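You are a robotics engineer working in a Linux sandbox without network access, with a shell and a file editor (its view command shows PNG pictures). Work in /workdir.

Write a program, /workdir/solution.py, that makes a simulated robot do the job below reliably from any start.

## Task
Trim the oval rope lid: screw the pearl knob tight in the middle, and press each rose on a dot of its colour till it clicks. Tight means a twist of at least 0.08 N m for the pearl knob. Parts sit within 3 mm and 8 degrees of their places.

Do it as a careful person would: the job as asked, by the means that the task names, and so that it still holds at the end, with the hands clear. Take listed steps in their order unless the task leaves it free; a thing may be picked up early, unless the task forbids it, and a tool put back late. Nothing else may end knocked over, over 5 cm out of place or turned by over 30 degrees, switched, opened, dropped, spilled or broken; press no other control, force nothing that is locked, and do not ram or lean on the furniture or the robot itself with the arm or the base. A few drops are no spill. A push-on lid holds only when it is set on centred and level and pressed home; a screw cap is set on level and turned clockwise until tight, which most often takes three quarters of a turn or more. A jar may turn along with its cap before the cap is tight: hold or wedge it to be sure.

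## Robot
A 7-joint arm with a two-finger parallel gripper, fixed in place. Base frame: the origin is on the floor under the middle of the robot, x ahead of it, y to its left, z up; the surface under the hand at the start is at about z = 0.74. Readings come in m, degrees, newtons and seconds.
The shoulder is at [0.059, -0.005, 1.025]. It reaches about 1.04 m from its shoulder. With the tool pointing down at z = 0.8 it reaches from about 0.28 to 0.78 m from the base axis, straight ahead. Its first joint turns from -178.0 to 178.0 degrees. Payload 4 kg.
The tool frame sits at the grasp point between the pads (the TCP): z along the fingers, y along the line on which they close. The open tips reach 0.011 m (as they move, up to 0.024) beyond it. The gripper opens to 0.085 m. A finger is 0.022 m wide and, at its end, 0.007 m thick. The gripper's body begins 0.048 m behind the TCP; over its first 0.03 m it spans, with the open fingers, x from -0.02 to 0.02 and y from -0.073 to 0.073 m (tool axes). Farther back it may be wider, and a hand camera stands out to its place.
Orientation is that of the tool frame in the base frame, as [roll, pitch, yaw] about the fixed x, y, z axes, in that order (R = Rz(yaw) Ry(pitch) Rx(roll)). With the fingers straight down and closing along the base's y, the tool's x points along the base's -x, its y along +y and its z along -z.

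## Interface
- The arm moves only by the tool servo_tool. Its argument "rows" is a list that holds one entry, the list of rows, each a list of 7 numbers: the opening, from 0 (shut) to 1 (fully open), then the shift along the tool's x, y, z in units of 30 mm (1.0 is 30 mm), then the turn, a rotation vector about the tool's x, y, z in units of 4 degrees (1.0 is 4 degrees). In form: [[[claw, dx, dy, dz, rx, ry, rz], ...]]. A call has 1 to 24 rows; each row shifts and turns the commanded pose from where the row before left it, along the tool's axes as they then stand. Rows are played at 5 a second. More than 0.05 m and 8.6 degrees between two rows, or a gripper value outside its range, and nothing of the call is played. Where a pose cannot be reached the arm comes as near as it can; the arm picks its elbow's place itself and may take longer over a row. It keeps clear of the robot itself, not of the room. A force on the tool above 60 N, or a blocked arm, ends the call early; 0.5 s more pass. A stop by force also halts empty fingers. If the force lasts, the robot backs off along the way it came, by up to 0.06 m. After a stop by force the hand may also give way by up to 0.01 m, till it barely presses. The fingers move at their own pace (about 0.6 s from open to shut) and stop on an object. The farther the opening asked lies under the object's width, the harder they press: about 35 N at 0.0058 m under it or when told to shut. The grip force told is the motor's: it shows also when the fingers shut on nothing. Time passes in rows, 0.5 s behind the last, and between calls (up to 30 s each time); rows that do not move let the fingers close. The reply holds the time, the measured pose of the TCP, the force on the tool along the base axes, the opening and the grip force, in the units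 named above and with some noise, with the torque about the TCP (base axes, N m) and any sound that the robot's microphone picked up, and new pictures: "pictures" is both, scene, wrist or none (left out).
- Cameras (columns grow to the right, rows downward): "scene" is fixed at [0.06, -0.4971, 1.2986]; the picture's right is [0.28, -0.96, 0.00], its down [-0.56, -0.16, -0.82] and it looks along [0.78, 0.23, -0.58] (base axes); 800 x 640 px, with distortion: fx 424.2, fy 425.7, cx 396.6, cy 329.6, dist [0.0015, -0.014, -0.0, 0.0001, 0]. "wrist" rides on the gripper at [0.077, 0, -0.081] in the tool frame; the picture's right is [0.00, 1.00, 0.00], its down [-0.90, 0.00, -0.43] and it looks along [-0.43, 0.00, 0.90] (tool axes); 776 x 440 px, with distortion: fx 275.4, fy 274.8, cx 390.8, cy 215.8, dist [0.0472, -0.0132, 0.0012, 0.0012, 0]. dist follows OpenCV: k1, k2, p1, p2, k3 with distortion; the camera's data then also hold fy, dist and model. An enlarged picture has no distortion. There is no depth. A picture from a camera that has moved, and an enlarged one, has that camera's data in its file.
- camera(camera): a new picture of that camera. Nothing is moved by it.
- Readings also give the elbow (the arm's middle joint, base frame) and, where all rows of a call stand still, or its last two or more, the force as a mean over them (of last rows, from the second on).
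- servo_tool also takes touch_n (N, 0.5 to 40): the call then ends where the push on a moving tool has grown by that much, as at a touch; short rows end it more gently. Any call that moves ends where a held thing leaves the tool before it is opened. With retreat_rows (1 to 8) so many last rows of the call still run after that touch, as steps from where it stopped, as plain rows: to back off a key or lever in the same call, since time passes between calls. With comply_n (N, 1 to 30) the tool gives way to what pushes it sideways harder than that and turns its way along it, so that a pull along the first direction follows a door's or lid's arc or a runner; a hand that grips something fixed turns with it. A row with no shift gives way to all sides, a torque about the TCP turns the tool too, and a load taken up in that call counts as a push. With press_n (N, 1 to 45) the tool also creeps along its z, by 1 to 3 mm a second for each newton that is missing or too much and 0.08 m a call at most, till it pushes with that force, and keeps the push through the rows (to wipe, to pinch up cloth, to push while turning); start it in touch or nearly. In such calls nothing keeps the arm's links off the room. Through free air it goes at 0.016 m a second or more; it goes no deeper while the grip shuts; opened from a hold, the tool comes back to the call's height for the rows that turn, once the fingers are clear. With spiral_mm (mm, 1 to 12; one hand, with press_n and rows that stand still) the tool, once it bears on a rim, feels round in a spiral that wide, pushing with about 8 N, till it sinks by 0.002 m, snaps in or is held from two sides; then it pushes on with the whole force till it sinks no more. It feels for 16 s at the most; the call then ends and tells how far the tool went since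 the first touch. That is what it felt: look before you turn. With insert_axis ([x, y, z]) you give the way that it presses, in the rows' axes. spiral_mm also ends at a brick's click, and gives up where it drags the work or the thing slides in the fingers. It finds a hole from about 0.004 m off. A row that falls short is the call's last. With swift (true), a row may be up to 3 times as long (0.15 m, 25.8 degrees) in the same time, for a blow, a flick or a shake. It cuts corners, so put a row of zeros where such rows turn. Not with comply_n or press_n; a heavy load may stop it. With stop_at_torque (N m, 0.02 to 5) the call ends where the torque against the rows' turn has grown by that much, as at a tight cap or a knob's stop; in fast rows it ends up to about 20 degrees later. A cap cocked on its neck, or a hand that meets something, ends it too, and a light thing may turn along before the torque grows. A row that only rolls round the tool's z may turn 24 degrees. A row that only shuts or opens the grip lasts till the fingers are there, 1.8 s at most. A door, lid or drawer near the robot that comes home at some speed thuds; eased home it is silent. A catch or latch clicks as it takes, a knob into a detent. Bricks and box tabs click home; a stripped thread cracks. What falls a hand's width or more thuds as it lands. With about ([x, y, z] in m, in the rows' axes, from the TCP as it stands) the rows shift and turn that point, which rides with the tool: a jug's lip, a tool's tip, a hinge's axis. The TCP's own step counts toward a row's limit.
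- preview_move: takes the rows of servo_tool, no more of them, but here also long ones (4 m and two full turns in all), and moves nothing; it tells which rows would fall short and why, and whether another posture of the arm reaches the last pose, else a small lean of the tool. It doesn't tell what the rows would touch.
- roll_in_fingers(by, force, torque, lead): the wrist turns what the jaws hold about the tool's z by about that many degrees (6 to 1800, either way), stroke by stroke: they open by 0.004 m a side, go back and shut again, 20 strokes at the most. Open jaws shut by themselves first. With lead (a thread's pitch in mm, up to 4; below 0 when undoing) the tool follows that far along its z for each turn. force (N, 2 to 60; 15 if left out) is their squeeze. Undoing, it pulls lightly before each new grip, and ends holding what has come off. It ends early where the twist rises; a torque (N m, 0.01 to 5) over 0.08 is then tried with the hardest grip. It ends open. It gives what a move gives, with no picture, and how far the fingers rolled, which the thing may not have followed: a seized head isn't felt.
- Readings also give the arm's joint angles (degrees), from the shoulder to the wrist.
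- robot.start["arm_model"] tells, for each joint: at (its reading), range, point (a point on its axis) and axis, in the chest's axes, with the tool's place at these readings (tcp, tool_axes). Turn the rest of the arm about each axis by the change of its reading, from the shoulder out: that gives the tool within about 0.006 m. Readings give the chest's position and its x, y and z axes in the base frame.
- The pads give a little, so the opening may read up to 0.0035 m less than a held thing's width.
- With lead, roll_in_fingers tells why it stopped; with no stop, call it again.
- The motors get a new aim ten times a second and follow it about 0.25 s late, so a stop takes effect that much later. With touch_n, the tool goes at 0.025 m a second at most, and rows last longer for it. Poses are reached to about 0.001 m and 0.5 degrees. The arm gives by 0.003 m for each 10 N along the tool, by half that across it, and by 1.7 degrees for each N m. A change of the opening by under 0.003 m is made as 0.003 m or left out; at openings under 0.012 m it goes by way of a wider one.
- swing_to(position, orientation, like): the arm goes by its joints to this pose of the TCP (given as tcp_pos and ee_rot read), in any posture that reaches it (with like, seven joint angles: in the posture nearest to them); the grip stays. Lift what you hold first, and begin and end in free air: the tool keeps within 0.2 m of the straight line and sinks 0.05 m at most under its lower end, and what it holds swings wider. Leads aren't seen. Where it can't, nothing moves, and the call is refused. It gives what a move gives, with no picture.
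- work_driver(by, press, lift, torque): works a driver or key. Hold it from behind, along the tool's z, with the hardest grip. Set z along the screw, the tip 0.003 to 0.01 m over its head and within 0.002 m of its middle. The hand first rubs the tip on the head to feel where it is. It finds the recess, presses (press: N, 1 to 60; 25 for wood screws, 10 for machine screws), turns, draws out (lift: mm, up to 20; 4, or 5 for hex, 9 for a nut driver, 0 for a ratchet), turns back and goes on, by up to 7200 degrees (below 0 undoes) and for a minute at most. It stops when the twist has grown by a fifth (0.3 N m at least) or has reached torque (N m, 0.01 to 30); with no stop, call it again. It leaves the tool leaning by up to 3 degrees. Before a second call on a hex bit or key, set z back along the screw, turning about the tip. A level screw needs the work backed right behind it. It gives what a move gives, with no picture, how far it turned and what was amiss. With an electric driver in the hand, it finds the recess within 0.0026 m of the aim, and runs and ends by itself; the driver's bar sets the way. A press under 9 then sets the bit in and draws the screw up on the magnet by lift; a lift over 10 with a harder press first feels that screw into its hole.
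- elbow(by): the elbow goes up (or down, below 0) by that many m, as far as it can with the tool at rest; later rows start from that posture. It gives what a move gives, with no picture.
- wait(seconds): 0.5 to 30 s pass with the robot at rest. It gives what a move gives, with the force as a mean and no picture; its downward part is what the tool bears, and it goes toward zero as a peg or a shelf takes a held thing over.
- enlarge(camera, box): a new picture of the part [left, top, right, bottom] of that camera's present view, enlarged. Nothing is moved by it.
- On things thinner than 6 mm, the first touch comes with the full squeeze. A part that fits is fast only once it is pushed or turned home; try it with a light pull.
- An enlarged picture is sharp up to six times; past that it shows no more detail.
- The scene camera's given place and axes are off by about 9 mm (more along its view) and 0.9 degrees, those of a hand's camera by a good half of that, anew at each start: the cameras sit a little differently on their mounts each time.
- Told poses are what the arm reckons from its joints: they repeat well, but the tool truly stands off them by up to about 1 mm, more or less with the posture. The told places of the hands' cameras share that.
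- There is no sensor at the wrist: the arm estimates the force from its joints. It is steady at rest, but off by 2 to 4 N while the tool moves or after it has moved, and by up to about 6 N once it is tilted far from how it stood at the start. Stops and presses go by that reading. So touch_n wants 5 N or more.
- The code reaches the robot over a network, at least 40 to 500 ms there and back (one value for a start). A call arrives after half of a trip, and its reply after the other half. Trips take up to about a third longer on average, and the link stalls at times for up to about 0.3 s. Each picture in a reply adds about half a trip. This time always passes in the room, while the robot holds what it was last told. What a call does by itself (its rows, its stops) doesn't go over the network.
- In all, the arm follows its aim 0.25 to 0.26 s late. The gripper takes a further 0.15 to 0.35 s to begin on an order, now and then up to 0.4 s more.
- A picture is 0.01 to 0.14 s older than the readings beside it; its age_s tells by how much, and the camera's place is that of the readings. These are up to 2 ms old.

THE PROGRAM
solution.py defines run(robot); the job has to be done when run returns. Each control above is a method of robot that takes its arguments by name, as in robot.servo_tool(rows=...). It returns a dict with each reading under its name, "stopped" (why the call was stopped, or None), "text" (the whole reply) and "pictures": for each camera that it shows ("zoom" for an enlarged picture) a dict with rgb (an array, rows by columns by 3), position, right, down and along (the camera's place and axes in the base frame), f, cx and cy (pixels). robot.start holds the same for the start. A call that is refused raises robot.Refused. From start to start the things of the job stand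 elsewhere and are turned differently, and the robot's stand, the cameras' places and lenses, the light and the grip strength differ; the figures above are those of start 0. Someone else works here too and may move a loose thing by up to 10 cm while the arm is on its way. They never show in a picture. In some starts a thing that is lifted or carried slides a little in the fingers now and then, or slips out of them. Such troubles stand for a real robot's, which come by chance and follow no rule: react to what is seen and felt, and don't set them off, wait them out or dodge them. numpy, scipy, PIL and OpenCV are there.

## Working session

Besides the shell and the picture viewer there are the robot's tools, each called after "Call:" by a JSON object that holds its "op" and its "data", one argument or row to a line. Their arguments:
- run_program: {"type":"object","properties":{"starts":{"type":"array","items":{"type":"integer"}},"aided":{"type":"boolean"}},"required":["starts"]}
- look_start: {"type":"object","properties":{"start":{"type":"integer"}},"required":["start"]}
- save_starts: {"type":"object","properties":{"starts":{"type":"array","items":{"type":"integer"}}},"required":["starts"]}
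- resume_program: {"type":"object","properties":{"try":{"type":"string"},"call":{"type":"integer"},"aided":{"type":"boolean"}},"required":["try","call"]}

Start 0 reads:
t: 0.0
tcp_pos: [0.4047, -0.2182, 1.1041]
ee_rot: [180.0, 0.0, 180.0]
wrist_force: [0.0, 0.0, 0.0]
wrist_torque: [0.0, 0.0, 0.0]
opening: 0.0853
gripper_force: 0.1
joint angles: [-9.5, 13.5, 30.5, 81.8, -6.8, 86.6, -140.3]
elbow: [0.1591, -0.0229, 1.4329]
chest position: [-0.0002, 0.0, 1.0248]
chest axes: [[1.0, -0.0004, 0.0], [0.0004, 1.0, 0.0], [0.0, 0.0, 1.0]]
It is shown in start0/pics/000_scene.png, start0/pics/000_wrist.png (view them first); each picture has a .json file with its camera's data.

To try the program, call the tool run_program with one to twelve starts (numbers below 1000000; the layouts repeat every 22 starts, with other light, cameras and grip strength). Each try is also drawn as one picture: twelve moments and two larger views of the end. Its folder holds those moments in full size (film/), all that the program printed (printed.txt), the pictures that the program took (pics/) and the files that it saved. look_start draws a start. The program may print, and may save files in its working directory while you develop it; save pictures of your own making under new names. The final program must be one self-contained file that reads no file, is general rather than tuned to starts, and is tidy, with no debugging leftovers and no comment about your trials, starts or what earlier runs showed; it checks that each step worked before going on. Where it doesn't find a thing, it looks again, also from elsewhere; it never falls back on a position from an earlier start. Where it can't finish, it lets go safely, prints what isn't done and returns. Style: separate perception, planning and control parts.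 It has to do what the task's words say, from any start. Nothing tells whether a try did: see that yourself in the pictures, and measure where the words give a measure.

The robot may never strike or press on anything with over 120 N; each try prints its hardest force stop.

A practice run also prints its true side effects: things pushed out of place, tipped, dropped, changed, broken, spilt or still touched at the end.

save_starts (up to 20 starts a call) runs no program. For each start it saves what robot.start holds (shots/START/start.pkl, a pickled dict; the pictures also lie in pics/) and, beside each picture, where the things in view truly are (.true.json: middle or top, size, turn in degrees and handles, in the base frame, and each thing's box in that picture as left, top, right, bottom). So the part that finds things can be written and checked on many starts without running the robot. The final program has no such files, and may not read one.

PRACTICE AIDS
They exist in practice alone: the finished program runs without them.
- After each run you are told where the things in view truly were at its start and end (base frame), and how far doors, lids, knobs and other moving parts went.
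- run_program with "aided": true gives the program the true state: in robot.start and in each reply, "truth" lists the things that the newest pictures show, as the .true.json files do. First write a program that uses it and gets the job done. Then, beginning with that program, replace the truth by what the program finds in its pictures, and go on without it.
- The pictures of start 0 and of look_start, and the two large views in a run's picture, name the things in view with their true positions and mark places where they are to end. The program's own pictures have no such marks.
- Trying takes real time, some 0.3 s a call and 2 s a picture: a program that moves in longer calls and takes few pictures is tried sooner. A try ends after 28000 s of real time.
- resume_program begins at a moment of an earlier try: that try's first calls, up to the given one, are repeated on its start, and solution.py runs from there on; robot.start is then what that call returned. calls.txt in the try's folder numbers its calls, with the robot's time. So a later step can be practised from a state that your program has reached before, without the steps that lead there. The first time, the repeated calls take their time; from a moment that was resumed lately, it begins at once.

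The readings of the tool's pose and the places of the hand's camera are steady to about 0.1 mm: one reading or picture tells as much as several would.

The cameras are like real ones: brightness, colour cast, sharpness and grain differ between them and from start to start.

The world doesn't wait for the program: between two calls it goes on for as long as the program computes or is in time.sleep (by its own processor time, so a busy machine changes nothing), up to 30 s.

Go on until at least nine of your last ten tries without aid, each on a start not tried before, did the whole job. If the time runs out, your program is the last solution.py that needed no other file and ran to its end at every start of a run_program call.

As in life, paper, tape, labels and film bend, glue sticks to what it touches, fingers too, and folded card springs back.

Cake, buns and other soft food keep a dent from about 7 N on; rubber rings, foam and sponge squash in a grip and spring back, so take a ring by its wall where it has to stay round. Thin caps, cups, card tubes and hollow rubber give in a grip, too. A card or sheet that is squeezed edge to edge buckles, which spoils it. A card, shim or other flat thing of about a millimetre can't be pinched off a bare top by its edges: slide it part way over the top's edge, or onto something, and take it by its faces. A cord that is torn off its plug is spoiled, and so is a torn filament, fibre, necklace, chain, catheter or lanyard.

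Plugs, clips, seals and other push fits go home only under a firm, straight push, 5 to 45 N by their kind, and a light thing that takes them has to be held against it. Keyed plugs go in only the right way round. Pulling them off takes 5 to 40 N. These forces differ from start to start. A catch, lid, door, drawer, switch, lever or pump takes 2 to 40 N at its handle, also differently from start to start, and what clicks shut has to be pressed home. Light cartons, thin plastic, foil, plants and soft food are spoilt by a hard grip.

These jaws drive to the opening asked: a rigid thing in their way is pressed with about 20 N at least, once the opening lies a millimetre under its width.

```bash
cd /workdir; ls -laR . | head -50; cat start0/pics/*.json; nproc; free -g; python3 -c "import cv2, scipy, numpy; print(cv2.__version__, scipy.__version__, numpy.__version__)"; pip list 2>/dev/null
```

```text
.:
total 16
drwxr-xr-x  4 agent agent 4096 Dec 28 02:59 .
drwxr-xr-x 22 root  root  4096 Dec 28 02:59 ..
drwxr-xr-x  2 agent agent 4096 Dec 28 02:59 pics
drwxr-xr-x  3 agent agent 4096 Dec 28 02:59 start0

./pics:
total 8
drwxr-xr-x 2 agent agent 4096 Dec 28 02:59 .
drwxr-xr-x 4 agent agent 4096 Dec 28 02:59 ..

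./start0:
total 12
drwxr-xr-x 3 agent agent 4096 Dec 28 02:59 .
drwxr-xr-x 4 agent agent 4096 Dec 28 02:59 ..
drwxr-xr-x 2 agent agent 4096 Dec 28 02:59 pics

./start0/pics:
total 1176
drwxr-xr-x 2 agent agent   4096 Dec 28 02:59 .
drwxr-xr-x 3 agent agent   4096 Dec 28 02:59 ..
-rw-r--r-- 1 agent agent    271 Jan  1  1970 000_scene.json
-rw-r--r-- 1 agent agent 732923 Jan  1  1970 000_scene.png
-rw-r--r-- 1 agent agent    270 Jan  1  1970 000_wrist.json
-rw-r--r-- 1 agent agent 450751 Jan  1  1970 000_wrist.png
{"position": [0.06, -0.4971, 1.2986], "right": [0.278, -0.9606, 0.0], "down": [-0.5558, -0.1608, -0.8156], "along": [0.7835, 0.2267, -0.5786], "f": 424.2, "cx": 396.6, "cy": 329.6, "fy": 425.7, "dist": [0.0015, -0.014, -0.0, 0.0001, 0], "model": "radial", "age_s": 0.032}{"position": [0.327, -0.2182, 1.1862], "right": [0.0002, 1.0, -0.0023], "down": [0.9028, 0.0007, 0.43], "along": [0.43, -0.0022, -0.9028], "f": 275.4, "cx": 390.8, "cy": 215.8, "fy": 274.8, "dist": [0.0472, -0.0132, 0.0012, 0.0012, 0], "model": "radial", "age_s": 0.042}2
               total        used        free      shared  buff/cache   available
Mem:               3           0           3           0           0           3
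Swap:              0           0           0
4.12.0 1.16.1 2.3.5
```

View /workdir/start0/pics/000_scene.png

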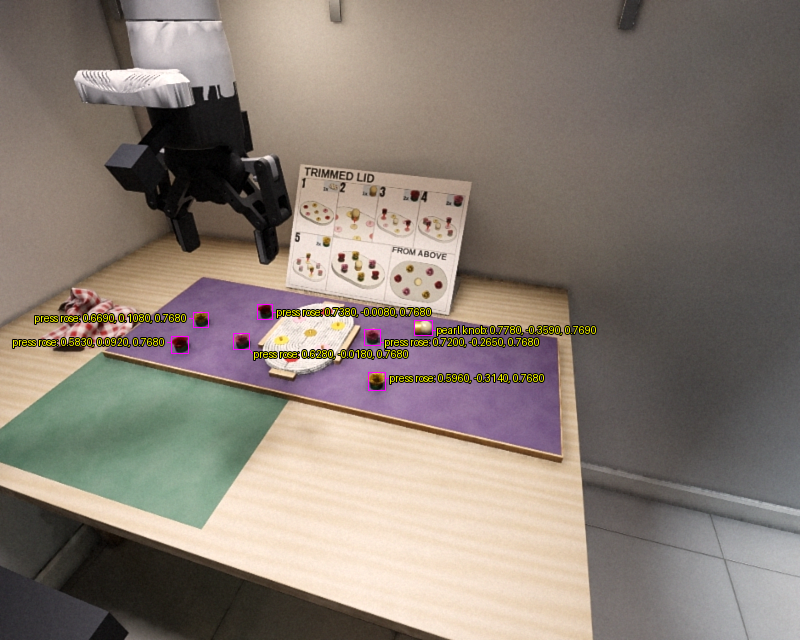

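View /workdir/start0/pics/000_wrist.png

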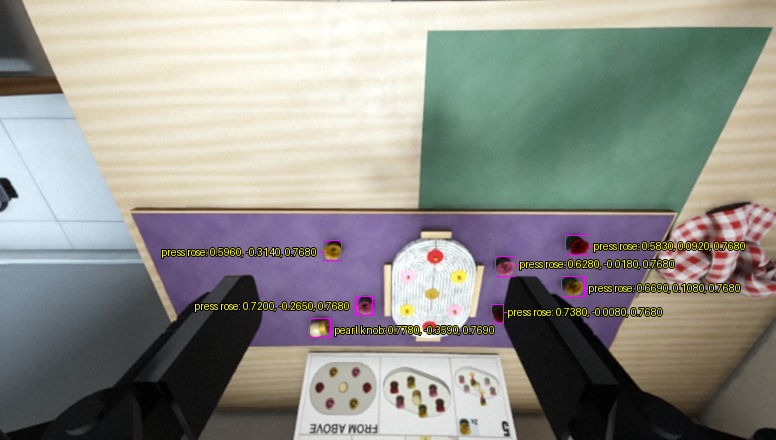

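Call:
{"op": "save_starts", "data": {
  "starts": [0,1,2,3,4,5,6,7,8,9,10,11]
}}

```text
shots/0: start.pkl, pics/000_scene.true.json, pics/000_wrist.true.json
shots/1: start.pkl, pics/000_scene.true.json, pics/000_wrist.true.json
shots/2: start.pkl, pics/000_scene.true.json, pics/000_wrist.true.json
shots/3: start.pkl, pics/000_scene.true.json, pics/000_wrist.true.json
shots/4: start.pkl, pics/000_scene.true.json, pics/000_wrist.true.json
shots/5: start.pkl, pics/000_scene.true.json, pics/000_wrist.true.json
shots/6: start.pkl, pics/000_scene.true.json, pics/000_wrist.true.json
shots/7: start.pkl, pics/000_scene.true.json, pics/000_wrist.true.json
shots/8: start.pkl, pics/000_scene.true.json, pics/000_wrist.true.json
shots/9: start.pkl, pics/000_scene.true.json, pics/000_wrist.true.json
shots/10: start.pkl, pics/000_scene.true.json, pics/000_wrist.true.json
shots/11: start.pkl, pics/000_scene.true.json, pics/000_wrist.true.json
```

Call:
{"op": "look_start", "data": {
  "start": 1
}}

```text
t: 0.0
tcp_pos: [0.4636, -0.2838, 1.0453]
ee_rot: [-180.0, 0.0, 179.9]
wrist_force: [0.0, 0.0, 0.0]
wrist_torque: [0.0, 0.0, 0.0]
opening: 0.0852
gripper_force: 0.0
joint angles: [-18.3, 26.8, 28.1, 74.0, -12.3, 82.1, -134.6]
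elbow: [0.241, -0.066, 1.3991]
chest position: [-0.0, -0.0001, 1.0247]
chest axes: [[1.0, -0.0004, 0.0], [0.0004, 1.0, 0.0], [0.0, 0.0, 1.0]]
pictures: runs/002_start1/pics/000_scene.png, runs/002_start1/pics/000_wrist.png
```

```bash
cd /workdir; ls -R shots/0; cat shots/0/pics/*.true.json; echo; python3 -c "
import pickle
d=pickle.load(open('shots/0/start.pkl','rb'))
for k,v in d.items():
    if k=='pictures':
        for c,p in v.items():
            print(c,{kk:(vv.shape if hasattr(vv,'shape') else vv) for kk,vv in p.items()})
    else: print(k,repr(v))
"
```

```text
shots/0:
pics
start.pkl

shots/0/pics:
000_scene.json
000_scene.png
000_scene.true.json
000_wrist.json
000_wrist.png
000_wrist.true.json
{"time_s": 0.0, "things": [{"name": "press rose", "centre": [0.738, -0.008, 0.768], "size": [0.032, 0.032, 0.027], "yaw": 37.0, "tilt": 0, "foot_top_z": [0.755, 0.782], "box": [257, 304, 272, 319]}, {"name": "press rose", "centre": [0.72, -0.265, 0.768], "size": [0.032, 0.032, 0.027], "yaw": -55.0, "tilt": 0, "foot_top_z": [0.755, 0.782], "box": [364, 329, 380, 345]}, {"name": "press rose", "centre": [0.669, 0.108, 0.768], "size": [0.032, 0.032, 0.027], "yaw": -177.0, "tilt": 0, "foot_top_z": [0.755, 0.782], "box": [193, 312, 208, 327]}, {"name": "press rose", "centre": [0.583, 0.092, 0.768], "size": [0.032, 0.032, 0.027], "yaw": -119.0, "tilt": 0, "foot_top_z": [0.755, 0.782], "box": [171, 336, 188, 353]}, {"name": "press rose", "centre": [0.628, -0.018, 0.768], "size": [0.032, 0.032, 0.027], "yaw": 167.0, "tilt": 0, "foot_top_z": [0.755, 0.782], "box": [233, 333, 249, 349]}, {"name": "press rose", "centre": [0.596, -0.314, 0.768], "size": [0.032, 0.032, 0.027], "yaw": 153.0, "tilt": 0, "foot_top_z": [0.755, 0.782], "box": [368, 372, 385, 390]}, {"name": "pearl knob",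 "centre": [0.778, -0.359, 0.769], "size": [0.03, 0.029, 0.037], "yaw": 16.0, "tilt": 88, "foot_top_z": [0.754, 0.785], "box": [414, 320, 432, 335]}]}{"time_s": 0.0, "things": [{"name": "press rose", "centre": [0.738, -0.008, 0.768], "size": [0.032, 0.032, 0.027], "yaw": 37.0, "tilt": 0, "foot_top_z": [0.755, 0.782], "box": [491, 304, 503, 323]}, {"name": "press rose", "centre": [0.72, -0.265, 0.768], "size": [0.032, 0.032, 0.027], "yaw": -55.0, "tilt": 0, "foot_top_z": [0.755, 0.782], "box": [356, 296, 372, 315]}, {"name": "press rose", "centre": [0.669, 0.108, 0.768], "size": [0.032, 0.032, 0.027], "yaw": -177.0, "tilt": 0, "foot_top_z": [0.755, 0.782], "box": [561, 276, 584, 296]}, {"name": "press rose", "centre": [0.583, 0.092, 0.768], "size": [0.032, 0.032, 0.027], "yaw": -119.0, "tilt": 0, "foot_top_z": [0.755, 0.782], "box": [565, 235, 589, 255]}, {"name": "press rose", "centre": [0.628, -0.018, 0.768], "size": [0.032, 0.032, 0.027], "yaw": 167.0, "tilt": 0, "foot_top_z": [0.755, 0.782], "box": [495, 256, 515, 276]}, {"name": "press rose", "centre": [0.596, -0.314, 0.768], "size": [0.032, 0.032, 0.027], "yaw": 153.0, "tilt": 0, "foot_top_z": [0.755, 0.782], "box": [323, 240, 341, 260]}, {"name": "pearl knob", "centre": [0.778, -0.359, 0.769], "size": [0.03, 0.029, 0.037], "yaw": 16.0, "tilt": 88, "foot_top_z": [0.754, 0.785], "box": [309, 318, 330, 337]}]}
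stopped None
text 't: 0.0\ntcp_pos: [0.4047, -0.2182, 1.1041]\nee_rot: [180.0, 0.0, 180.0]\nwrist_force: [0.0, 0.0, 0.0]\nwrist_torque: [0.0, 0.0, 0.0]\nopening: 0.0853\ngripper_force: 0.1\njoint angles: [-9.5, 13.5, 30.5, 81.8, -6.8, 86.6, -140.3]\nelbow: [0.1591, -0.0229, 1.4329]\nchest position: [-0.0002, 0.0, 1.0248]\nchest axes: [[1.0, -0.0004, 0.0], [0.0004, 1.0, 0.0], [0.0, 0.0, 1.0]]'
t 0.0
tcp_pos [0.4047, -0.2182, 1.1041]
ee_rot [180.0, 0.0, 180.0]
wrist_force [0.0, 0.0, 0.0]
wrist_torque [0.0, 0.0, 0.0]
opening 0.0853
gripper_force 0.1
joint angles [-9.5, 13.5, 30.5, 81.8, -6.8, 86.6, -140.3]
elbow [0.1591, -0.0229, 1.4329]
chest position [-0.0002, 0.0, 1.0248]
chest axes [[1.0, -0.0004, 0.0], [0.0004, 1.0, 0.0], [0.0, 0.0, 1.0]]
scene {'position': (3,), 'right': (3,), 'down': (3,), 'along': (3,), 'f': 424.2, 'cx': 396.6, 'cy': 329.6, 'fy': 425.7, 'dist': (5,), 'model': 'radial', 'age_s': 0.032, 'rgb': (640, 800, 3)}
wrist {'position': (3,), 'right': (3,), 'down': (3,), 'along': (3,), 'f': 275.4, 'cx': 390.8, 'cy': 215.8, 'fy': 274.8, 'dist': (5,), 'model': 'radial', 'age_s': 0.042, 'rgb': (440, 776, 3)}
arm_model {'at': [-9.49, 13.5, 30.48, 81.75, -6.81, 86.56, -140.34], 'range': [[-175.0, 175.0], [-126.0, 126.0], [-175.0, 175.0], [2.0, 145.0], [-175.0, 175.0], [-117.0, 117.0], [-175.0, 175.0]], 'point': [[0.06, 0.0, -0.1284], [0.0591, -0.0053, 0.0], [0.1065, -0.0197, 0.2046], [0.1589, -0.0229, 0.4084], [0.3231, -0.1508, 0.3952], [0.4046, -0.2182, 0.3889], [0.4047, -0.2181, 0.2214]], 'axis': [[0.0, 0.0, 1.0], [0.1648, 0.9863, 0.0], [-0.2302, 0.0385, -0.9724], [0.6285, 0.7687, -0.1184], [-0.7683, 0.6373, 0.0596], [0.6385, 0.7697, 0.0], [-0.0002, 0.0002, 1.0]], 'slides': [False, False, False, False, False, False, False], 'tcp': [0.4048, -0.2181, 0.0794], 'tool_axes':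 [[-1.0, 0.0003, -0.0002], [0.0003, 1.0, -0.0002], [0.0002, -0.0002, -1.0]]}
```

View /workdir/runs/002_start1/pics/000_scene.png

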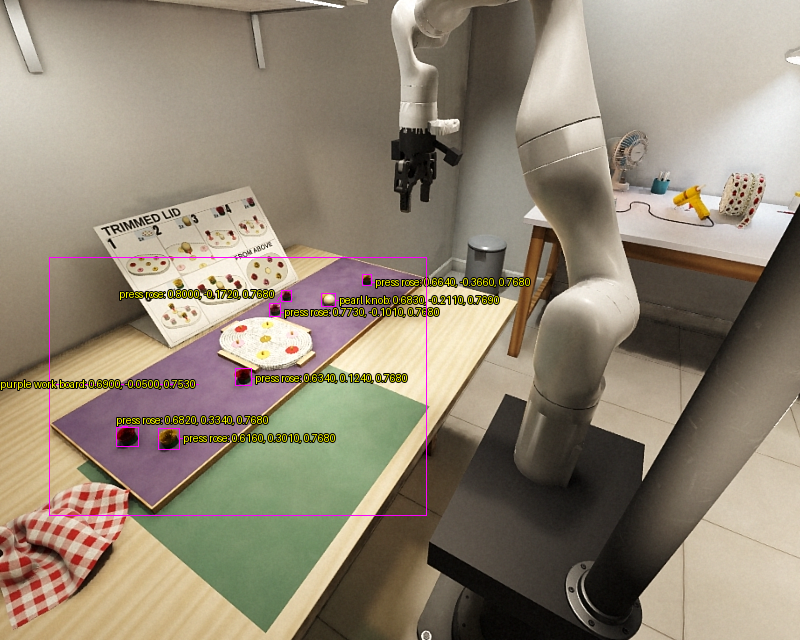

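View /workdir/runs/002_start1/pics/000_wrist.png

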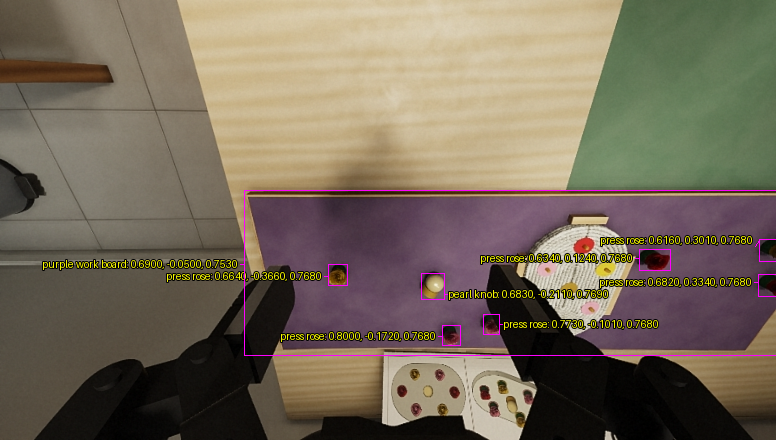

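```bash
cd /workdir; python3 -c "
import json,pickle
for s in range(12):
    d=pickle.load(open(f'shots/{s}/start.pkl','rb'))
    print('==',s,d['tcp_pos'],d['ee_rot'],d['chest position'],d['joint angles'])
    w=d['wrist']; print('   wrist',w['rgb'].shape,w['f'],w['position'],w['along'], 'scene',d['scene']['rgb'].shape,d['scene']['f'],d['scene']['position'])
    seen={}
    for c in ['scene','wrist']:
        for t in json.load(open(f'shots/{s}/pics/000_{c}.true.json'))['things']:
            seen[(t['name'],tuple(t.get('centre',t.get('top',[]))))]=t
    for k,t in seen.items():
        print('   ',{a:b for a,b in t.items() if a!='box'})
"
```

```text
== 0 [0.4047, -0.2182, 1.1041] [180.0, 0.0, 180.0] [-0.0002, 0.0, 1.0248] [-9.5, 13.5, 30.5, 81.8, -6.8, 86.6, -140.3]Traceback (most recent call last):
  File "<string>", line 6, in <module>
    w=d['wrist']; print('   wrist',w['rgb'].shape,w['f'],w['position'],w['along'], 'scene',d['scene']['rgb'].shape,d['scene']['f'],d['scene']['position'])
      ~^^^^^^^^^
KeyError: 'wrist'
```

```bash
cd /workdir; mkdir -p tmp; python3 -c "
import cv2,numpy as np
ims=[cv2.resize(cv2.imread(f'shots/{s}/pics/000_wrist.png'),(660,374)) for s in range(12)]
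cv2.imwrite('tmp/w.png',np.vstack([np.hstack(ims[i*3:i*3+3]) for i in range(4)]))
ims=[cv2.resize(cv2.imread(f'shots/{s}/pics/000_scene.png'),(500,400)) for s in range(12)]
cv2.imwrite('tmp/s.png',np.vstack([np.hstack(ims[i*4:i*4+4]) for i in range(3)]))
"
```

```text
(no output)
```

View /workdir/tmp/w.png

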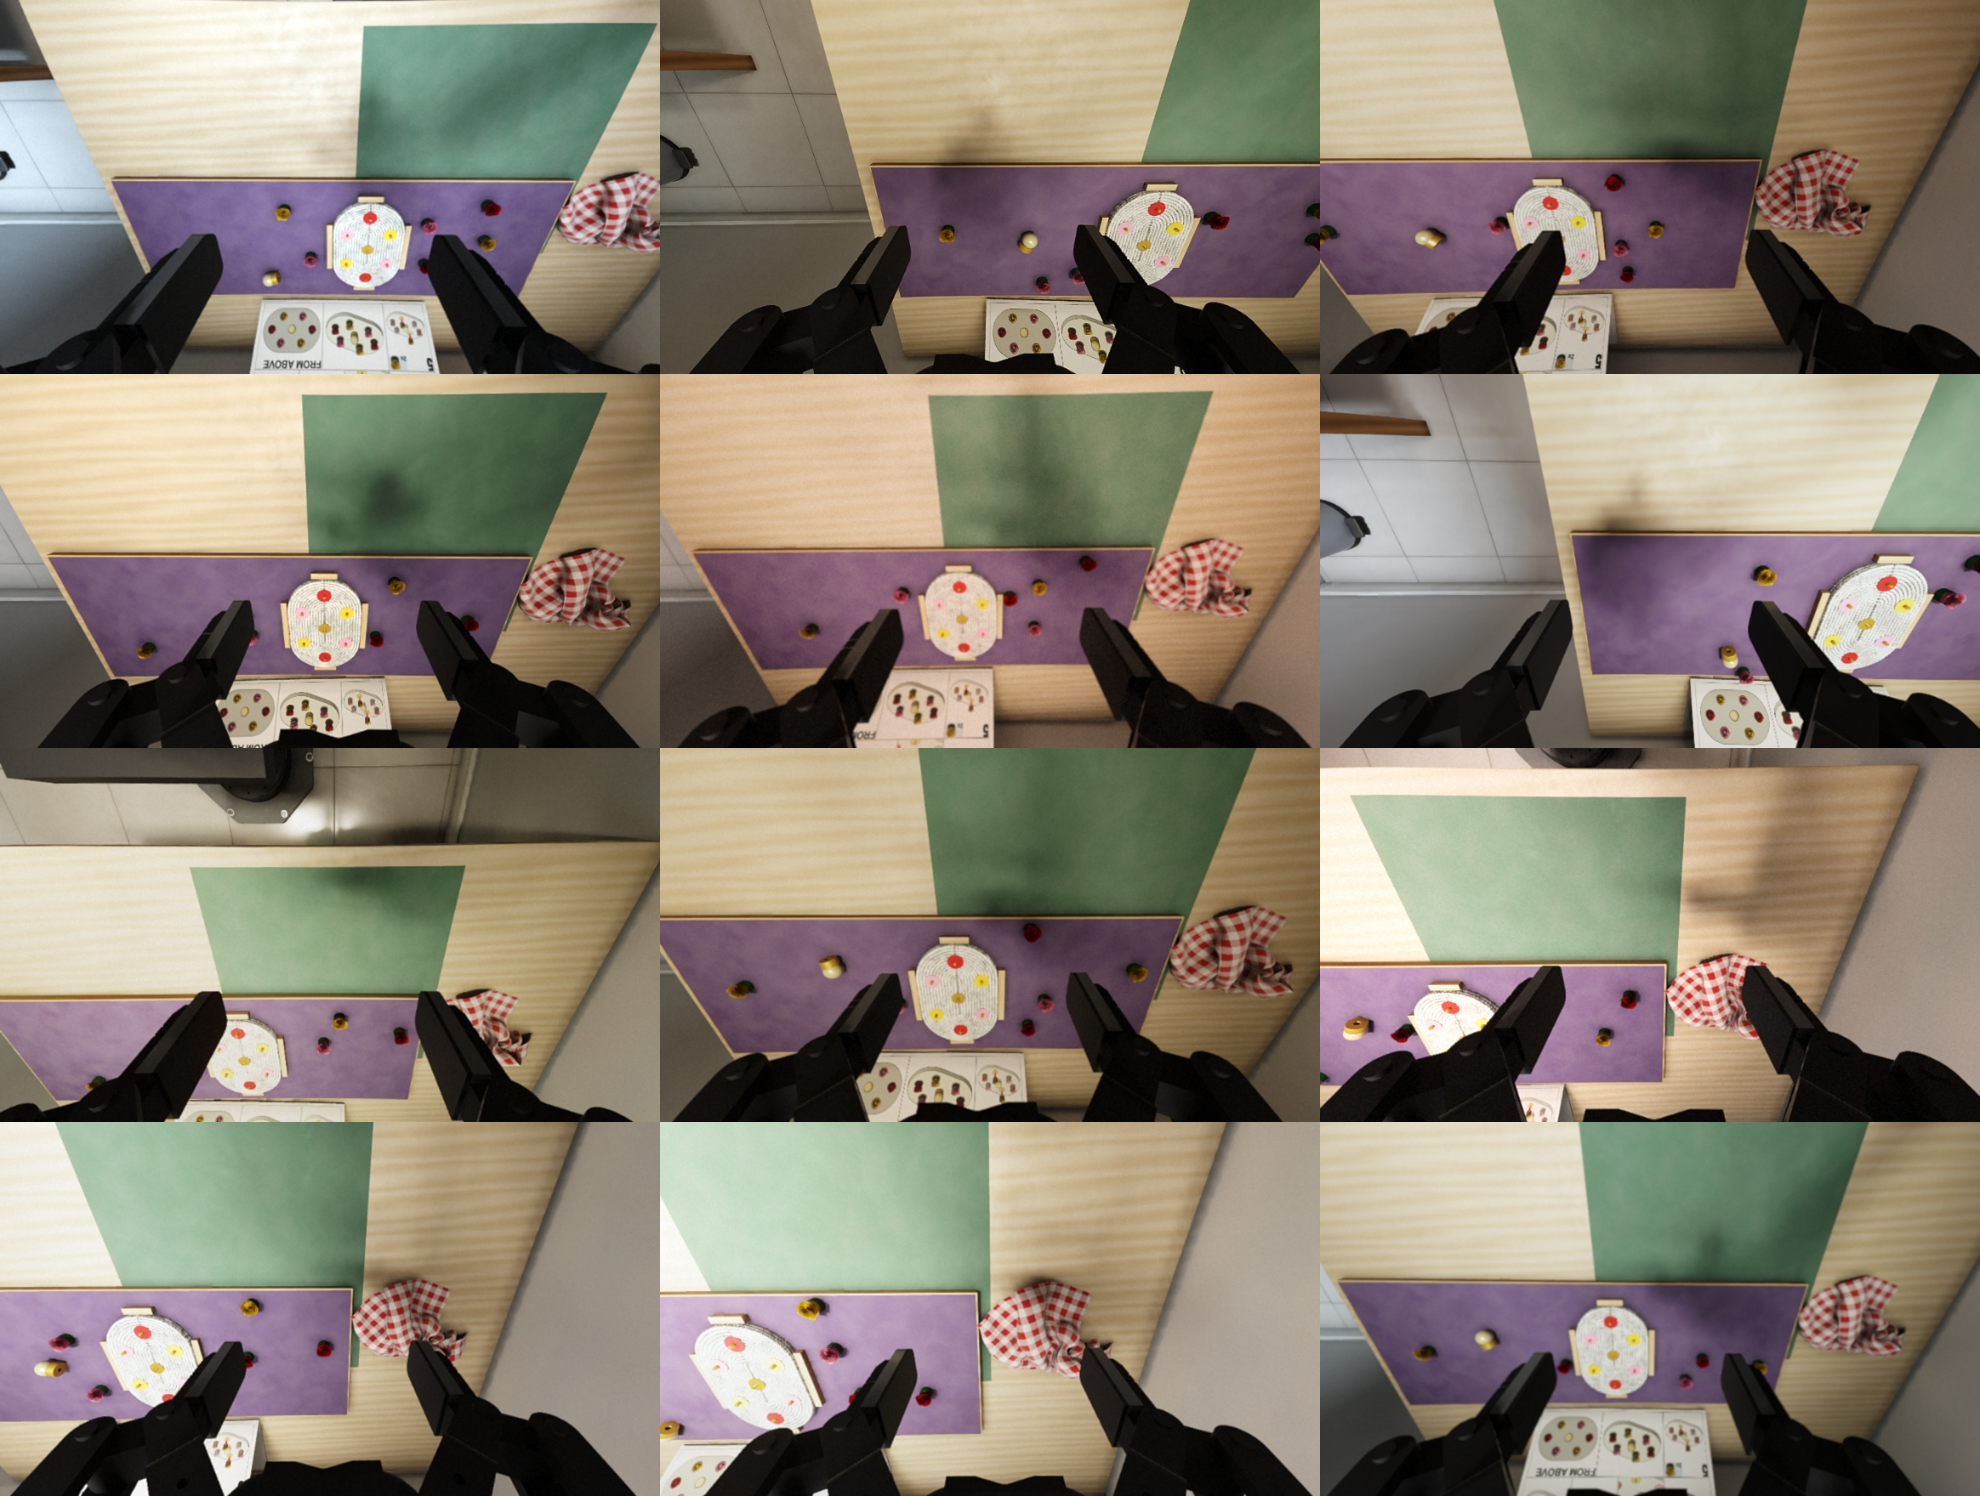

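View /workdir/tmp/s.png

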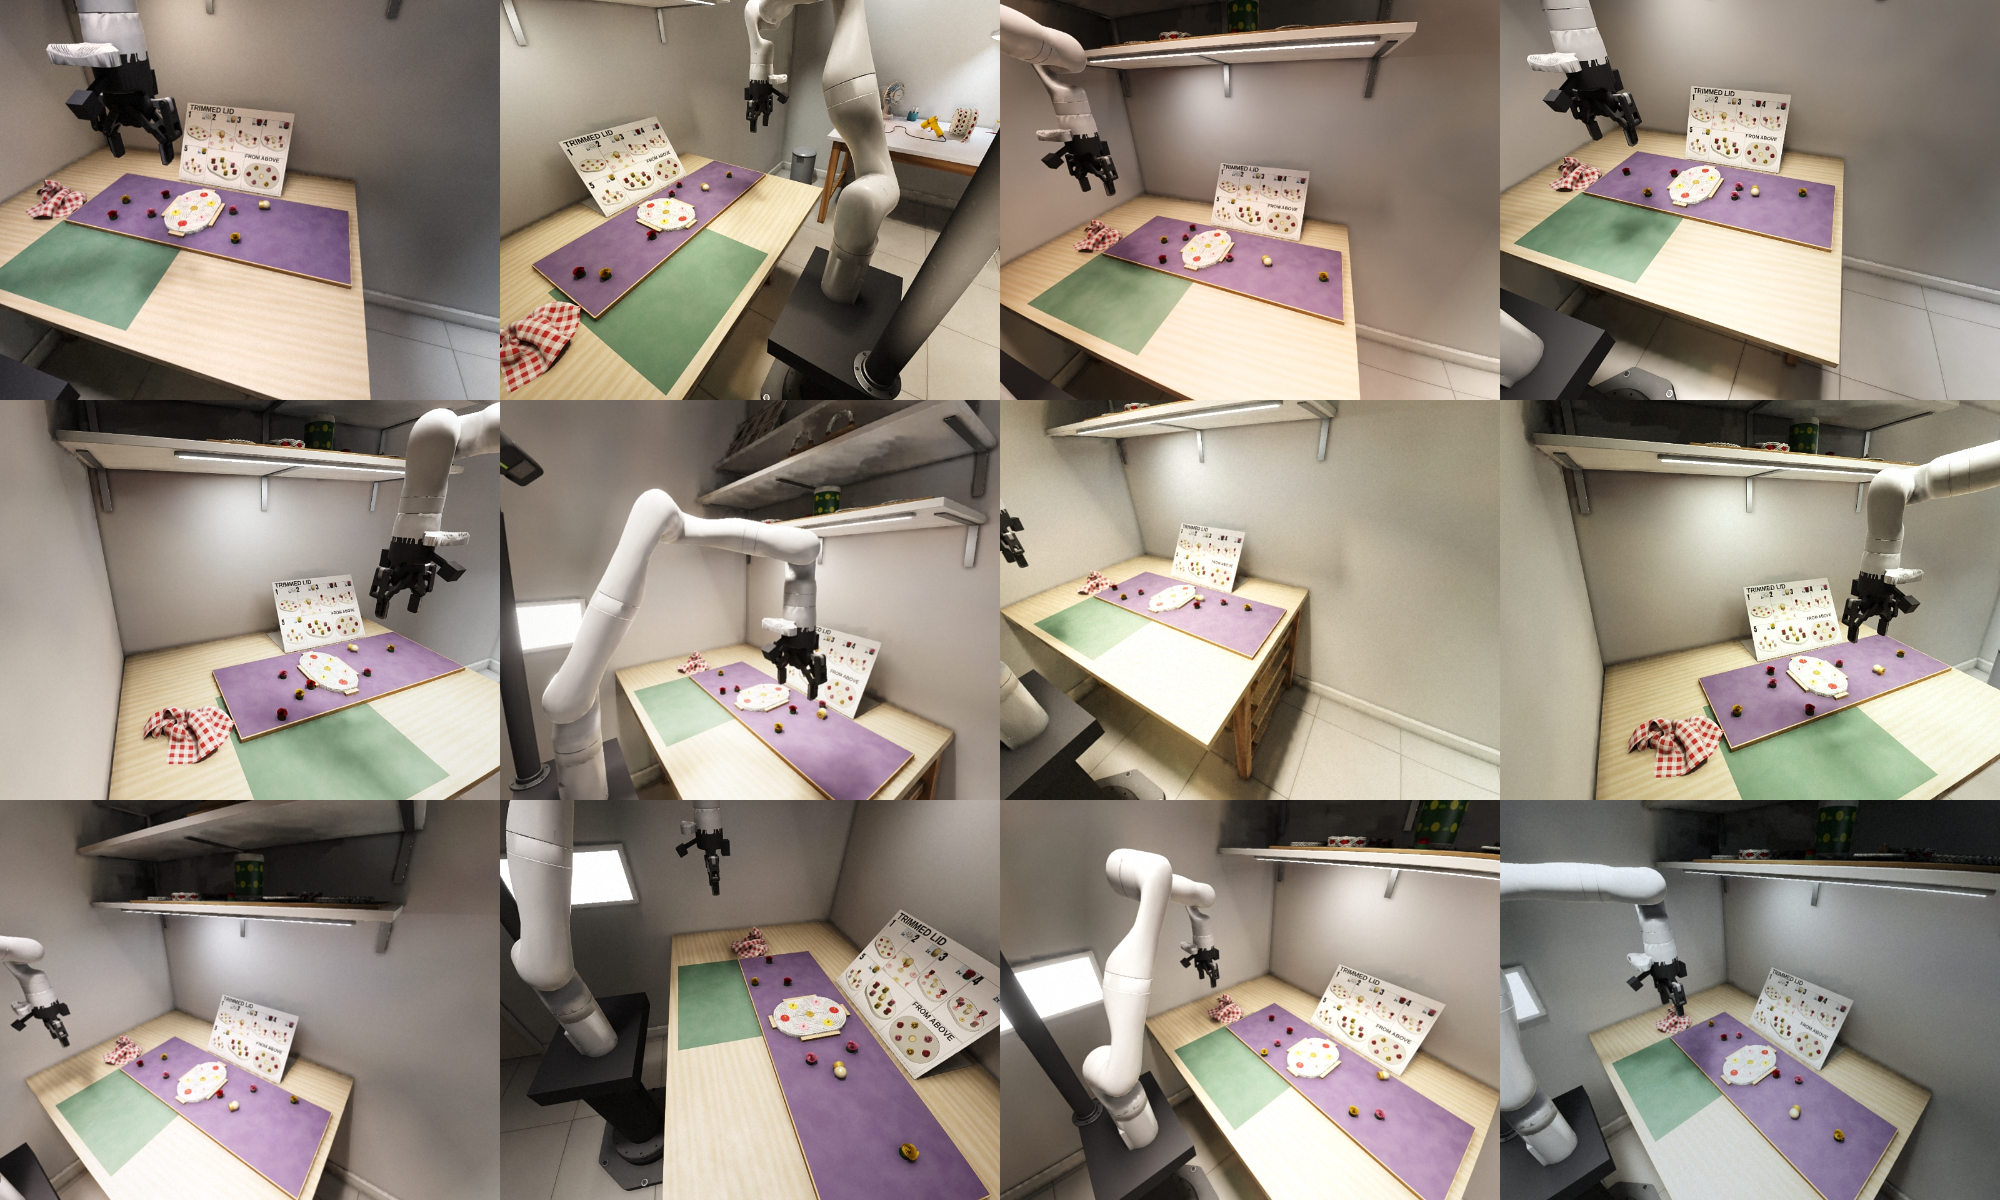

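```bash
cd /workdir; cat > tmp/lst.py <<'E'
import json,pickle,sys
for s in sys.argv[1:]:
    d=pickle.load(open(f'shots/{s}/start.pkl','rb'))
    print('==',s,d['tcp_pos'],d['chest position'],d['joint angles'])
    w=d['pictures']['wrist']; sc=d['pictures']['scene']; print('   wrist',w['rgb'].shape,w['f'],(w['position']-d['tcp_pos']).round(3),w['along'], 'scene',sc['f'],sc['position'])
    seen={}
    for c in ['scene','wrist']:
        for t in json.load(open(f'shots/{s}/pics/000_{c}.true.json'))['things']:
            seen[(t['name'],tuple(t.get('centre',t.get('top',[]))))]=t
    r=[]
    for k,t in seen.items():
        if t['name']=='press rose': r.append((t['centre'][:2],t['tilt'])); rr=t
        else: print('   ',list({a:b for a,b in t.items() if a!='box'}.values()))
    print('   ',r,rr['size'],rr['foot_top_z'])
E
python3 tmp/lst.py 0 1 2 3 4 5 6 7 8 9 10 11
```

```text
== 0 [0.4047, -0.2182, 1.1041] [-0.0002, 0.0, 1.0248] [-9.5, 13.5, 30.5, 81.8, -6.8, 86.6, -140.3]
   wrist (440, 776, 3) 275.4 [-0.078  0.     0.082] [ 0.43   -0.0022 -0.9028] scene 424.2 [ 0.06   -0.4971  1.2986]
    ['pearl knob', [0.778, -0.359, 0.769], [0.03, 0.029, 0.037], 16.0, 88, [0.754, 0.785]]
    [([0.738, -0.008], 0), ([0.72, -0.265], 0), ([0.669, 0.108], 0), ([0.583, 0.092], 0), ([0.628, -0.018], 0), ([0.596, -0.314], 0)] [0.032, 0.032, 0.027] [0.755, 0.782]
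== 1 [0.4636, -0.2838, 1.0453] [-0.0, -0.0001, 1.0247] [-18.3, 26.8, 28.1, 74.0, -12.3, 82.1, -134.6]
   wrist (440, 776, 3) 275.4 [-0.076  0.     0.082] [ 4.312e-01  1.000e-04 -9.022e-01] scene 387.0 [0.0555 0.491  1.2989]
    ['pearl knob', [0.683, -0.211, 0.769], [0.03, 0.029, 0.037], -115.0, 88, [0.754, 0.785]]
    ['purple work board', [0.69, -0.05, 0.753], [0.88, 0.32, 0.026], -90.0, 0, [0.74, 0.766]]
    [([0.634, 0.124], 0), ([0.8, -0.172], 0), ([0.616, 0.301], 0), ([0.682, 0.334], 0), ([0.773, -0.101], 0), ([0.664, -0.366], 0)] [0.032, 0.032, 0.027] [0.755, 0.782]
== 2 [0.4625, 0.0949, 1.0708] [0.0002, -0.0001, 1.0247] [-26.0, 23.7, -58.9, 83.9, 20.3, 83.9, 147.2]
   wrist (440, 776, 3) 275.4 [-0.077  0.     0.082] [ 4.286e-01 -4.000e-04 -9.035e-01] scene 356.5 [ 0.0608 -0.4961  1.3004]
    ['pearl knob', [0.682, -0.333, 0.769], [0.03, 0.029, 0.037], -45.0, 88, [0.754, 0.785]]
    ['oval rope lid', [0.69, -0.09, 0.767], [0.23, 0.15, 0.025], 0.0, 0, [0.755, 0.78]]
    [([0.789, 0.042], 0), ([0.656, -0.197], 0), ([0.67, 0.103], 0), ([0.568, 0.028], 0), ([0.716, 0.031], 0), ([0.671, -0.526], 0)] [0.032, 0.032, 0.027] [0.755, 0.782]
== 3 [0.4232, -0.0738, 1.064] [-0.0001, 0.0001, 1.025] [-137.7, -39.4, -78.1, 92.3, -38.7, 95.6, -121.6]
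   wrist (440, 776, 3) 275.4 [-0.077 -0.001  0.082] [ 4.297e-01 -6.000e-04 -9.030e-01] scene 386.6 [ 0.0592 -0.4973  1.2976]
    ['pearl knob', [0.704, -0.314, 0.769], [0.03, 0.029, 0.037], -77.0, 88, [0.754, 0.785]]
    ['oval rope lid', [0.69, -0.09, 0.767], [0.23, 0.15, 0.025], 0.0, 0, [0.755, 0.78]]
    ['purple work board', [0.69, -0.15, 0.753], [0.88, 0.32, 0.026], -90.0, 0, [0.74, 0.766]]
    [([0.721, 0.02], 0), ([0.661, -0.252], 0), ([0.585, 0.046], 0), ([0.675, 0.206], 0), ([0.715, -0.249], 0), ([0.751, -0.476], 0)] [0.032, 0.032, 0.027] [0.755, 0.782]
== 4 [0.4251, 0.175, 1.0981] [0.0001, -0.0, 1.0248] [3.6, 14.8, -29.4, 81.7, 7.3, 85.4, 147.2]
   wrist (440, 776, 3) 275.4 [-0.076  0.001  0.082] [ 0.431  -0.0013 -0.9023] scene 408.5 [0.0611 0.6457 1.3014]
    ['pearl knob', [0.771, -0.081, 0.769], [0.03, 0.029, 0.037], -72.0, 88, [0.754, 0.785]]
    ['oval rope lid', [0.69, 0.11, 0.767], [0.23, 0.15, 0.025], 0.0, 0, [0.755, 0.78]]
    [([0.638, 0.213], 0), ([0.626, -0.011], 0), ([0.61, 0.272], 0), ([0.557, 0.361], 0), ([0.719, 0.27], 0), ([0.717, -0.224], 0)] [0.032, 0.032, 0.027] [0.755, 0.782]
== 5 [0.4787, -0.2575, 1.0208] [-0.0, -0.0, 1.0248] [-11.1, 28.0, 33.9, 78.1, -15.5, 78.5, -135.2]
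   wrist (440, 776, 3) 275.4 [-0.077 -0.     0.082] [ 0.431  -0.0017 -0.9024] scene 413.7 [ 0.0574 -0.6398  1.3038]
    ['pearl knob', [0.78, -0.111, 0.769], [0.03, 0.029, 0.037], 103.0, 88, [0.754, 0.785]]
    [([0.712, -0.033], 0), ([0.831, -0.073], 0), ([0.658, 0.398], 0), ([0.575, 0.24], 0), ([0.636, 0.222], 0), ([0.596, -0.08], 0)] [0.032, 0.032, 0.027] [0.755, 0.782]
== 6 [0.2893, 0.3019, 1.0485] [0.0001, -0.0, 1.0246] [49.1, 10.5, -4.2, 94.5, 0.8, 75.1, 126.6]
   wrist (440, 776, 3) 275.4 [-0.076  0.001  0.082] [ 4.301e-01  6.000e-04 -9.028e-01] scene 357.7 [ 0.0594 -0.6446  1.2992]
    ['pearl knob', [0.733, -0.014, 0.769], [0.03, 0.029, 0.037], 10.0, 88, [0.754, 0.785]]
    [([0.679, -0.039], 0), ([0.756, -0.126], 0), ([0.579, 0.317], 0), ([0.618, 0.442], 0), ([0.648, 0.283], 0), ([0.766, -0.242], 0)] [0.032, 0.032, 0.027] [0.755, 0.782]
== 7 [0.4591, 0.0199, 1.0335] [0.0001, 0.0002, 1.0249] [-41.0, 25.4, -64.3, 91.8, 23.2, 77.7, 153.8]
   wrist (440, 776, 3) 275.4 [-0.076 -0.001  0.082] [ 4.294e-01  4.000e-04 -9.031e-01] scene 432.6 [0.0609 0.4951 1.3016]
    ['pearl knob', [0.619, -0.256, 0.769], [0.03, 0.029, 0.037], 100.0, 88, [0.754, 0.785]]
    ['oval rope lid', [0.69, -0.04, 0.767], [0.23, 0.15, 0.025], 0.0, 0, [0.755, 0.78]]
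    ['purple work board', [0.69, -0.1, 0.753], [0.88, 0.32, 0.026], -90.0, 0, [0.74, 0.766]]
    [([0.77, 0.098], 0), ([0.709, -0.159], 0), ([0.632, 0.282], 0), ([0.552, 0.09], 0), ([0.704, 0.126], 0), ([0.665, -0.43], 0)] [0.032, 0.032, 0.027] [0.755, 0.782]
== 8 [0.3745, 0.2671, 1.0143] [0.0001, 0.0001, 1.0248] [30.4, 16.7, -12.8, 93.2, 3.8, 70.5, 136.0]
   wrist (440, 776, 3) 275.4 [-0.077 -0.001  0.082] [ 0.4289  0.0012 -0.9033] scene 352.7 [ 0.2295 -0.6435  1.4605]
    ['pearl knob', [0.66, -0.28, 0.769], [0.03, 0.029, 0.037], 60.0, 88, [0.754, 0.785]]
    ['napkin', [0.625, 0.412, 0.759], [[0.588, 0.285, 0.756], [0.689, 0.369, 0.743], [0.657, 0.523, 0.745], [0.516, 0.405, 0.746]], 0.811, [[0.63, 0.525, 0.741], [0.667, 0.433, 0.741], [0.585, 0.319, 0.741], [0.54, 0.472, 0.741]], 0.33]
    [([0.672, -0.201], 0), ([0.77, -0.294], 0), ([0.69, 0.17], 0), ([0.597, 0.223], 0), ([0.617, 0.062], 0), ([0.812, -0.452], 0)] [0.032, 0.032, 0.027] [0.755, 0.782]
== 9 [0.4546, 0.2969, 1.056] [-0.0, -0.0, 1.0247] [33.6, 25.9, -5.4, 71.3, 2.5, 83.0, 141.2]
   wrist (440, 776, 3) 275.4 [-0.077  0.001  0.082] [ 0.4305 -0.0019 -0.9026] scene 370.2 [ 0.402  -0.4909  1.2972]
    ['pearl knob', [0.686, -0.241, 0.769], [0.03, 0.029, 0.037], -13.0, 88, [0.754, 0.785]]
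    ['napkin', [0.626, 0.462, 0.759], [[0.588, 0.335, 0.756], [0.689, 0.419, 0.743], [0.657, 0.573, 0.745], [0.516, 0.455, 0.746]], 0.811, [[0.63, 0.575, 0.741], [0.667, 0.483, 0.741], [0.585, 0.369, 0.741], [0.54, 0.522, 0.741]], 0.33]
    [([0.676, 0.133], 0), ([0.754, -0.18], 0), ([0.56, 0.158], 0), ([0.651, 0.286], 0), ([0.629, -0.192], 0), ([0.732, -0.435], 0)] [0.032, 0.032, 0.027] [0.755, 0.782]
== 10 [0.4744, 0.2658, 1.0031] [0.0002, -0.0, 1.025] [21.7, 28.1, -17.6, 78.8, 8.4, 74.2, 140.4]
   wrist (440, 776, 3) 275.4 [-0.076  0.     0.082] [ 0.4299  0.0023 -0.9029] scene 372.9 [ 0.0567 -0.4919  1.4588]
    ['pearl knob', [0.809, -0.362, 0.769], [0.03, 0.029, 0.037], 51.0, 88, [0.754, 0.785]]
    ['napkin', [0.625, 0.362, 0.759], [[0.588, 0.235, 0.756], [0.689, 0.319, 0.743], [0.657, 0.473, 0.745], [0.516, 0.355, 0.746]], 0.811, [[0.63, 0.475, 0.741], [0.667, 0.383, 0.741], [0.585, 0.269, 0.741], [0.54, 0.422, 0.741]], 0.33]
    [([0.727, 0.021], 0), ([0.652, -0.425], 0), ([0.548, -0.006], 0), ([0.729, 0.139], 0), ([0.629, -0.001], 0), ([0.597, -0.368], 0)] [0.032, 0.032, 0.027] [0.755, 0.782]
== 11 [0.4549, -0.0665, 1.0963] [0.0001, -0.0001, 1.0247] [8.2, 12.1, 23.0, 84.2, -4.7, 84.7, -165.2]
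   wrist (440, 776, 3) 275.4 [-0.076  0.     0.082] [ 4.290e-01  8.000e-04 -9.033e-01] scene 381.0 [ 0.2271 -0.6419  1.459 ]
    ['pearl knob', [0.649, -0.396, 0.769], [0.03, 0.029, 0.037], -78.0, 88, [0.754, 0.785]]
    ['oval rope lid', [0.69, -0.14, 0.767], [0.23, 0.15, 0.025], 0.0, 0, [0.755, 0.78]]
    ['purple work board', [0.69, -0.2, 0.753], [0.88, 0.32, 0.026], -90.0, 0, [0.74, 0.766]]
    [([0.722, -0.249], 0), ([0.763, -0.322], 0), ([0.721, 0.18], 0), ([0.705, 0.054], 0), ([0.765, 0.02], 0), ([0.685, -0.529], 0)] [0.032, 0.032, 0.027] [0.755, 0.782]
```

```bash
cd /workdir; cat > tmp/base.py <<'E'
import numpy as np, cv2, pickle
from scipy.spatial.transform import Rotation as Rot
def pose(r):
    return np.array(r['tcp_pos'],float), Rot.from_euler('xyz',r['ee_rot'],degrees=True).as_matrix()
DOWN=np.diag([-1.,1,-1])
def Rz(a): return Rot.from_euler('z',a,degrees=True).as_matrix()
def Ry(a): return Rot.from_euler('y',a,degrees=True).as_matrix()
def Rx(a): return Rot.from_euler('x',a,degrees=True).as_matrix()
class Arm:
    def __init__(s,robot):
        s.robot=robot; s.r=robot.start; s.grip=1.0; s.n=0
    def rows(s,p,R,p0,R0,step=0.04,turn=8.0):
        rv=Rot.from_matrix(R0.T@R).as_rotvec()
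        n=max(1,int(np.ceil(max(np.linalg.norm(p-p0)/step,np.degrees(np.linalg.norm(rv))/turn))))
        out=[];Rc=R0
        for i in range(n):
            out.append([s.grip,*(Rc.T@(p-p0)/n/0.03),*(np.degrees(rv)/n/4)])
            Rc=Rc@Rot.from_rotvec(rv/n).as_matrix()
        return [[float(v) for v in r] for r in out]
    def move(s,p,R=None,step=0.04,turn=8.0,**kw):
        p0,R0=pose(s.r)
        if R is None: R=R0
        rows=s.rows(np.array(p,float),R,p0,R0,step,turn)
        for i in range(0,len(rows),24):
            s.r=s.robot.servo_tool(rows=[rows[i:i+24]],**kw)
            if s.r['stopped']: break
        p1,R1=pose(s.r)
        print('move',np.round(p,4),'err mm',np.round((p1-p)*1000,1),'deg',np.round(np.degrees(Rot.from_matrix(R.T@R1).as_rotvec()),2),'stop',s.r['stopped'],'F',s.r['wrist_force'],'t',s.r['t'])
        return s.r
    def setgrip(s,w,n=1):
        s.grip=float(np.clip(w/0.085,0,1))
        s.r=s.robot.servo_tool(rows=[[[s.grip,0,0,0,0,0,0]]*n])
        print('grip',w,s.r['opening'],s.r['gripper_force'],s.r['wrist_force'],s.r['stopped'])
        return s.r
def project(c,P):
    d=np.array(P,float)-c['position']
    z=d@c['along']; x=d@c['right']/z; y=d@c['down']/z
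    k=c.get('dist')
    if k is not None:
        r2=x*x+y*y; f=1+k[0]*r2+k[1]*r2*r2+k[4]*r2**3
        x,y=x*f+2*k[2]*x*y+k[3]*(r2+2*x*x), y*f+k[2]*(r2+2*y*y)+2*k[3]*x*y
    return np.stack([c['f']*x+c['cx'],c.get('fy',c['f'])*y+c['cy']],-1)
def zoom(robot,c,name,P,half):
    u=project(c,P); d=np.linalg.norm(np.array(P)-c['position']); h=c['f']*half/d
    H,W=c['rgb'].shape[:2]
    box=[int(max(0,u[0]-h)),int(max(0,u[1]-h)),int(min(W,u[0]+h)),int(min(H,u[1]+h))]
    r=robot.enlarge(camera=name,box=box)
    z=r['pictures']['zoom']
    print('zoom',box,z['rgb'].shape,{k:v for k,v in z.items() if k!='rgb'})
    return r
def truth(r,name):
    t=r['truth']
    if isinstance(t,dict): t=t.get('things',t)
    return [x for x in t if x['name']==name]
E
cat tmp/base.py > solution.py; cat >> solution.py <<'E'
def run(robot):
    print(robot.start['truth'])
    a=Arm(robot)
    sc=robot.start['pictures']['scene']
    robot.enlarge(camera='scene',box=[280,155,480,320])
    knob=np.array(truth(robot.start,'pearl knob')[0]['centre'])
    roses=[np.array(t['centre']) for t in truth(robot.start,'press rose')]
    r=a.move([0.66,-0.14,0.93],DOWN,pictures='both')
    print(r['text']); print(r['truth'])
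    c=r['pictures']['wrist']
    zoom(robot,c,'wrist',[0.69,-0.14,0.78],0.13)
    r=a.move([0.69,-0.14,0.83],DOWN,pictures='wrist')
    c=r['pictures']['wrist']
    zoom(robot,c,'wrist',[0.69,-0.14,0.78],0.03)
    zoom(robot,c,'wrist',[0.61,-0.14,0.78],0.03)
    zoom(robot,c,'wrist',[0.65,-0.10,0.78],0.03)
    r=a.move(roses[4]+[0,0,0.06],DOWN,pictures='wrist')
    zoom(robot,r['pictures']['wrist'],'wrist',roses[4],0.03)
    r=a.move(knob+[-0.02,0,0.07],DOWN,pictures='wrist')
    zoom(robot,r['pictures']['wrist'],'wrist',knob,0.03)
    r=a.move(knob+[-0.1,0,0.07],DOWN,pictures='wrist')
    zoom(robot,r['pictures']['wrist'],'wrist',knob,0.03)
E
```

```text
(no output)
```

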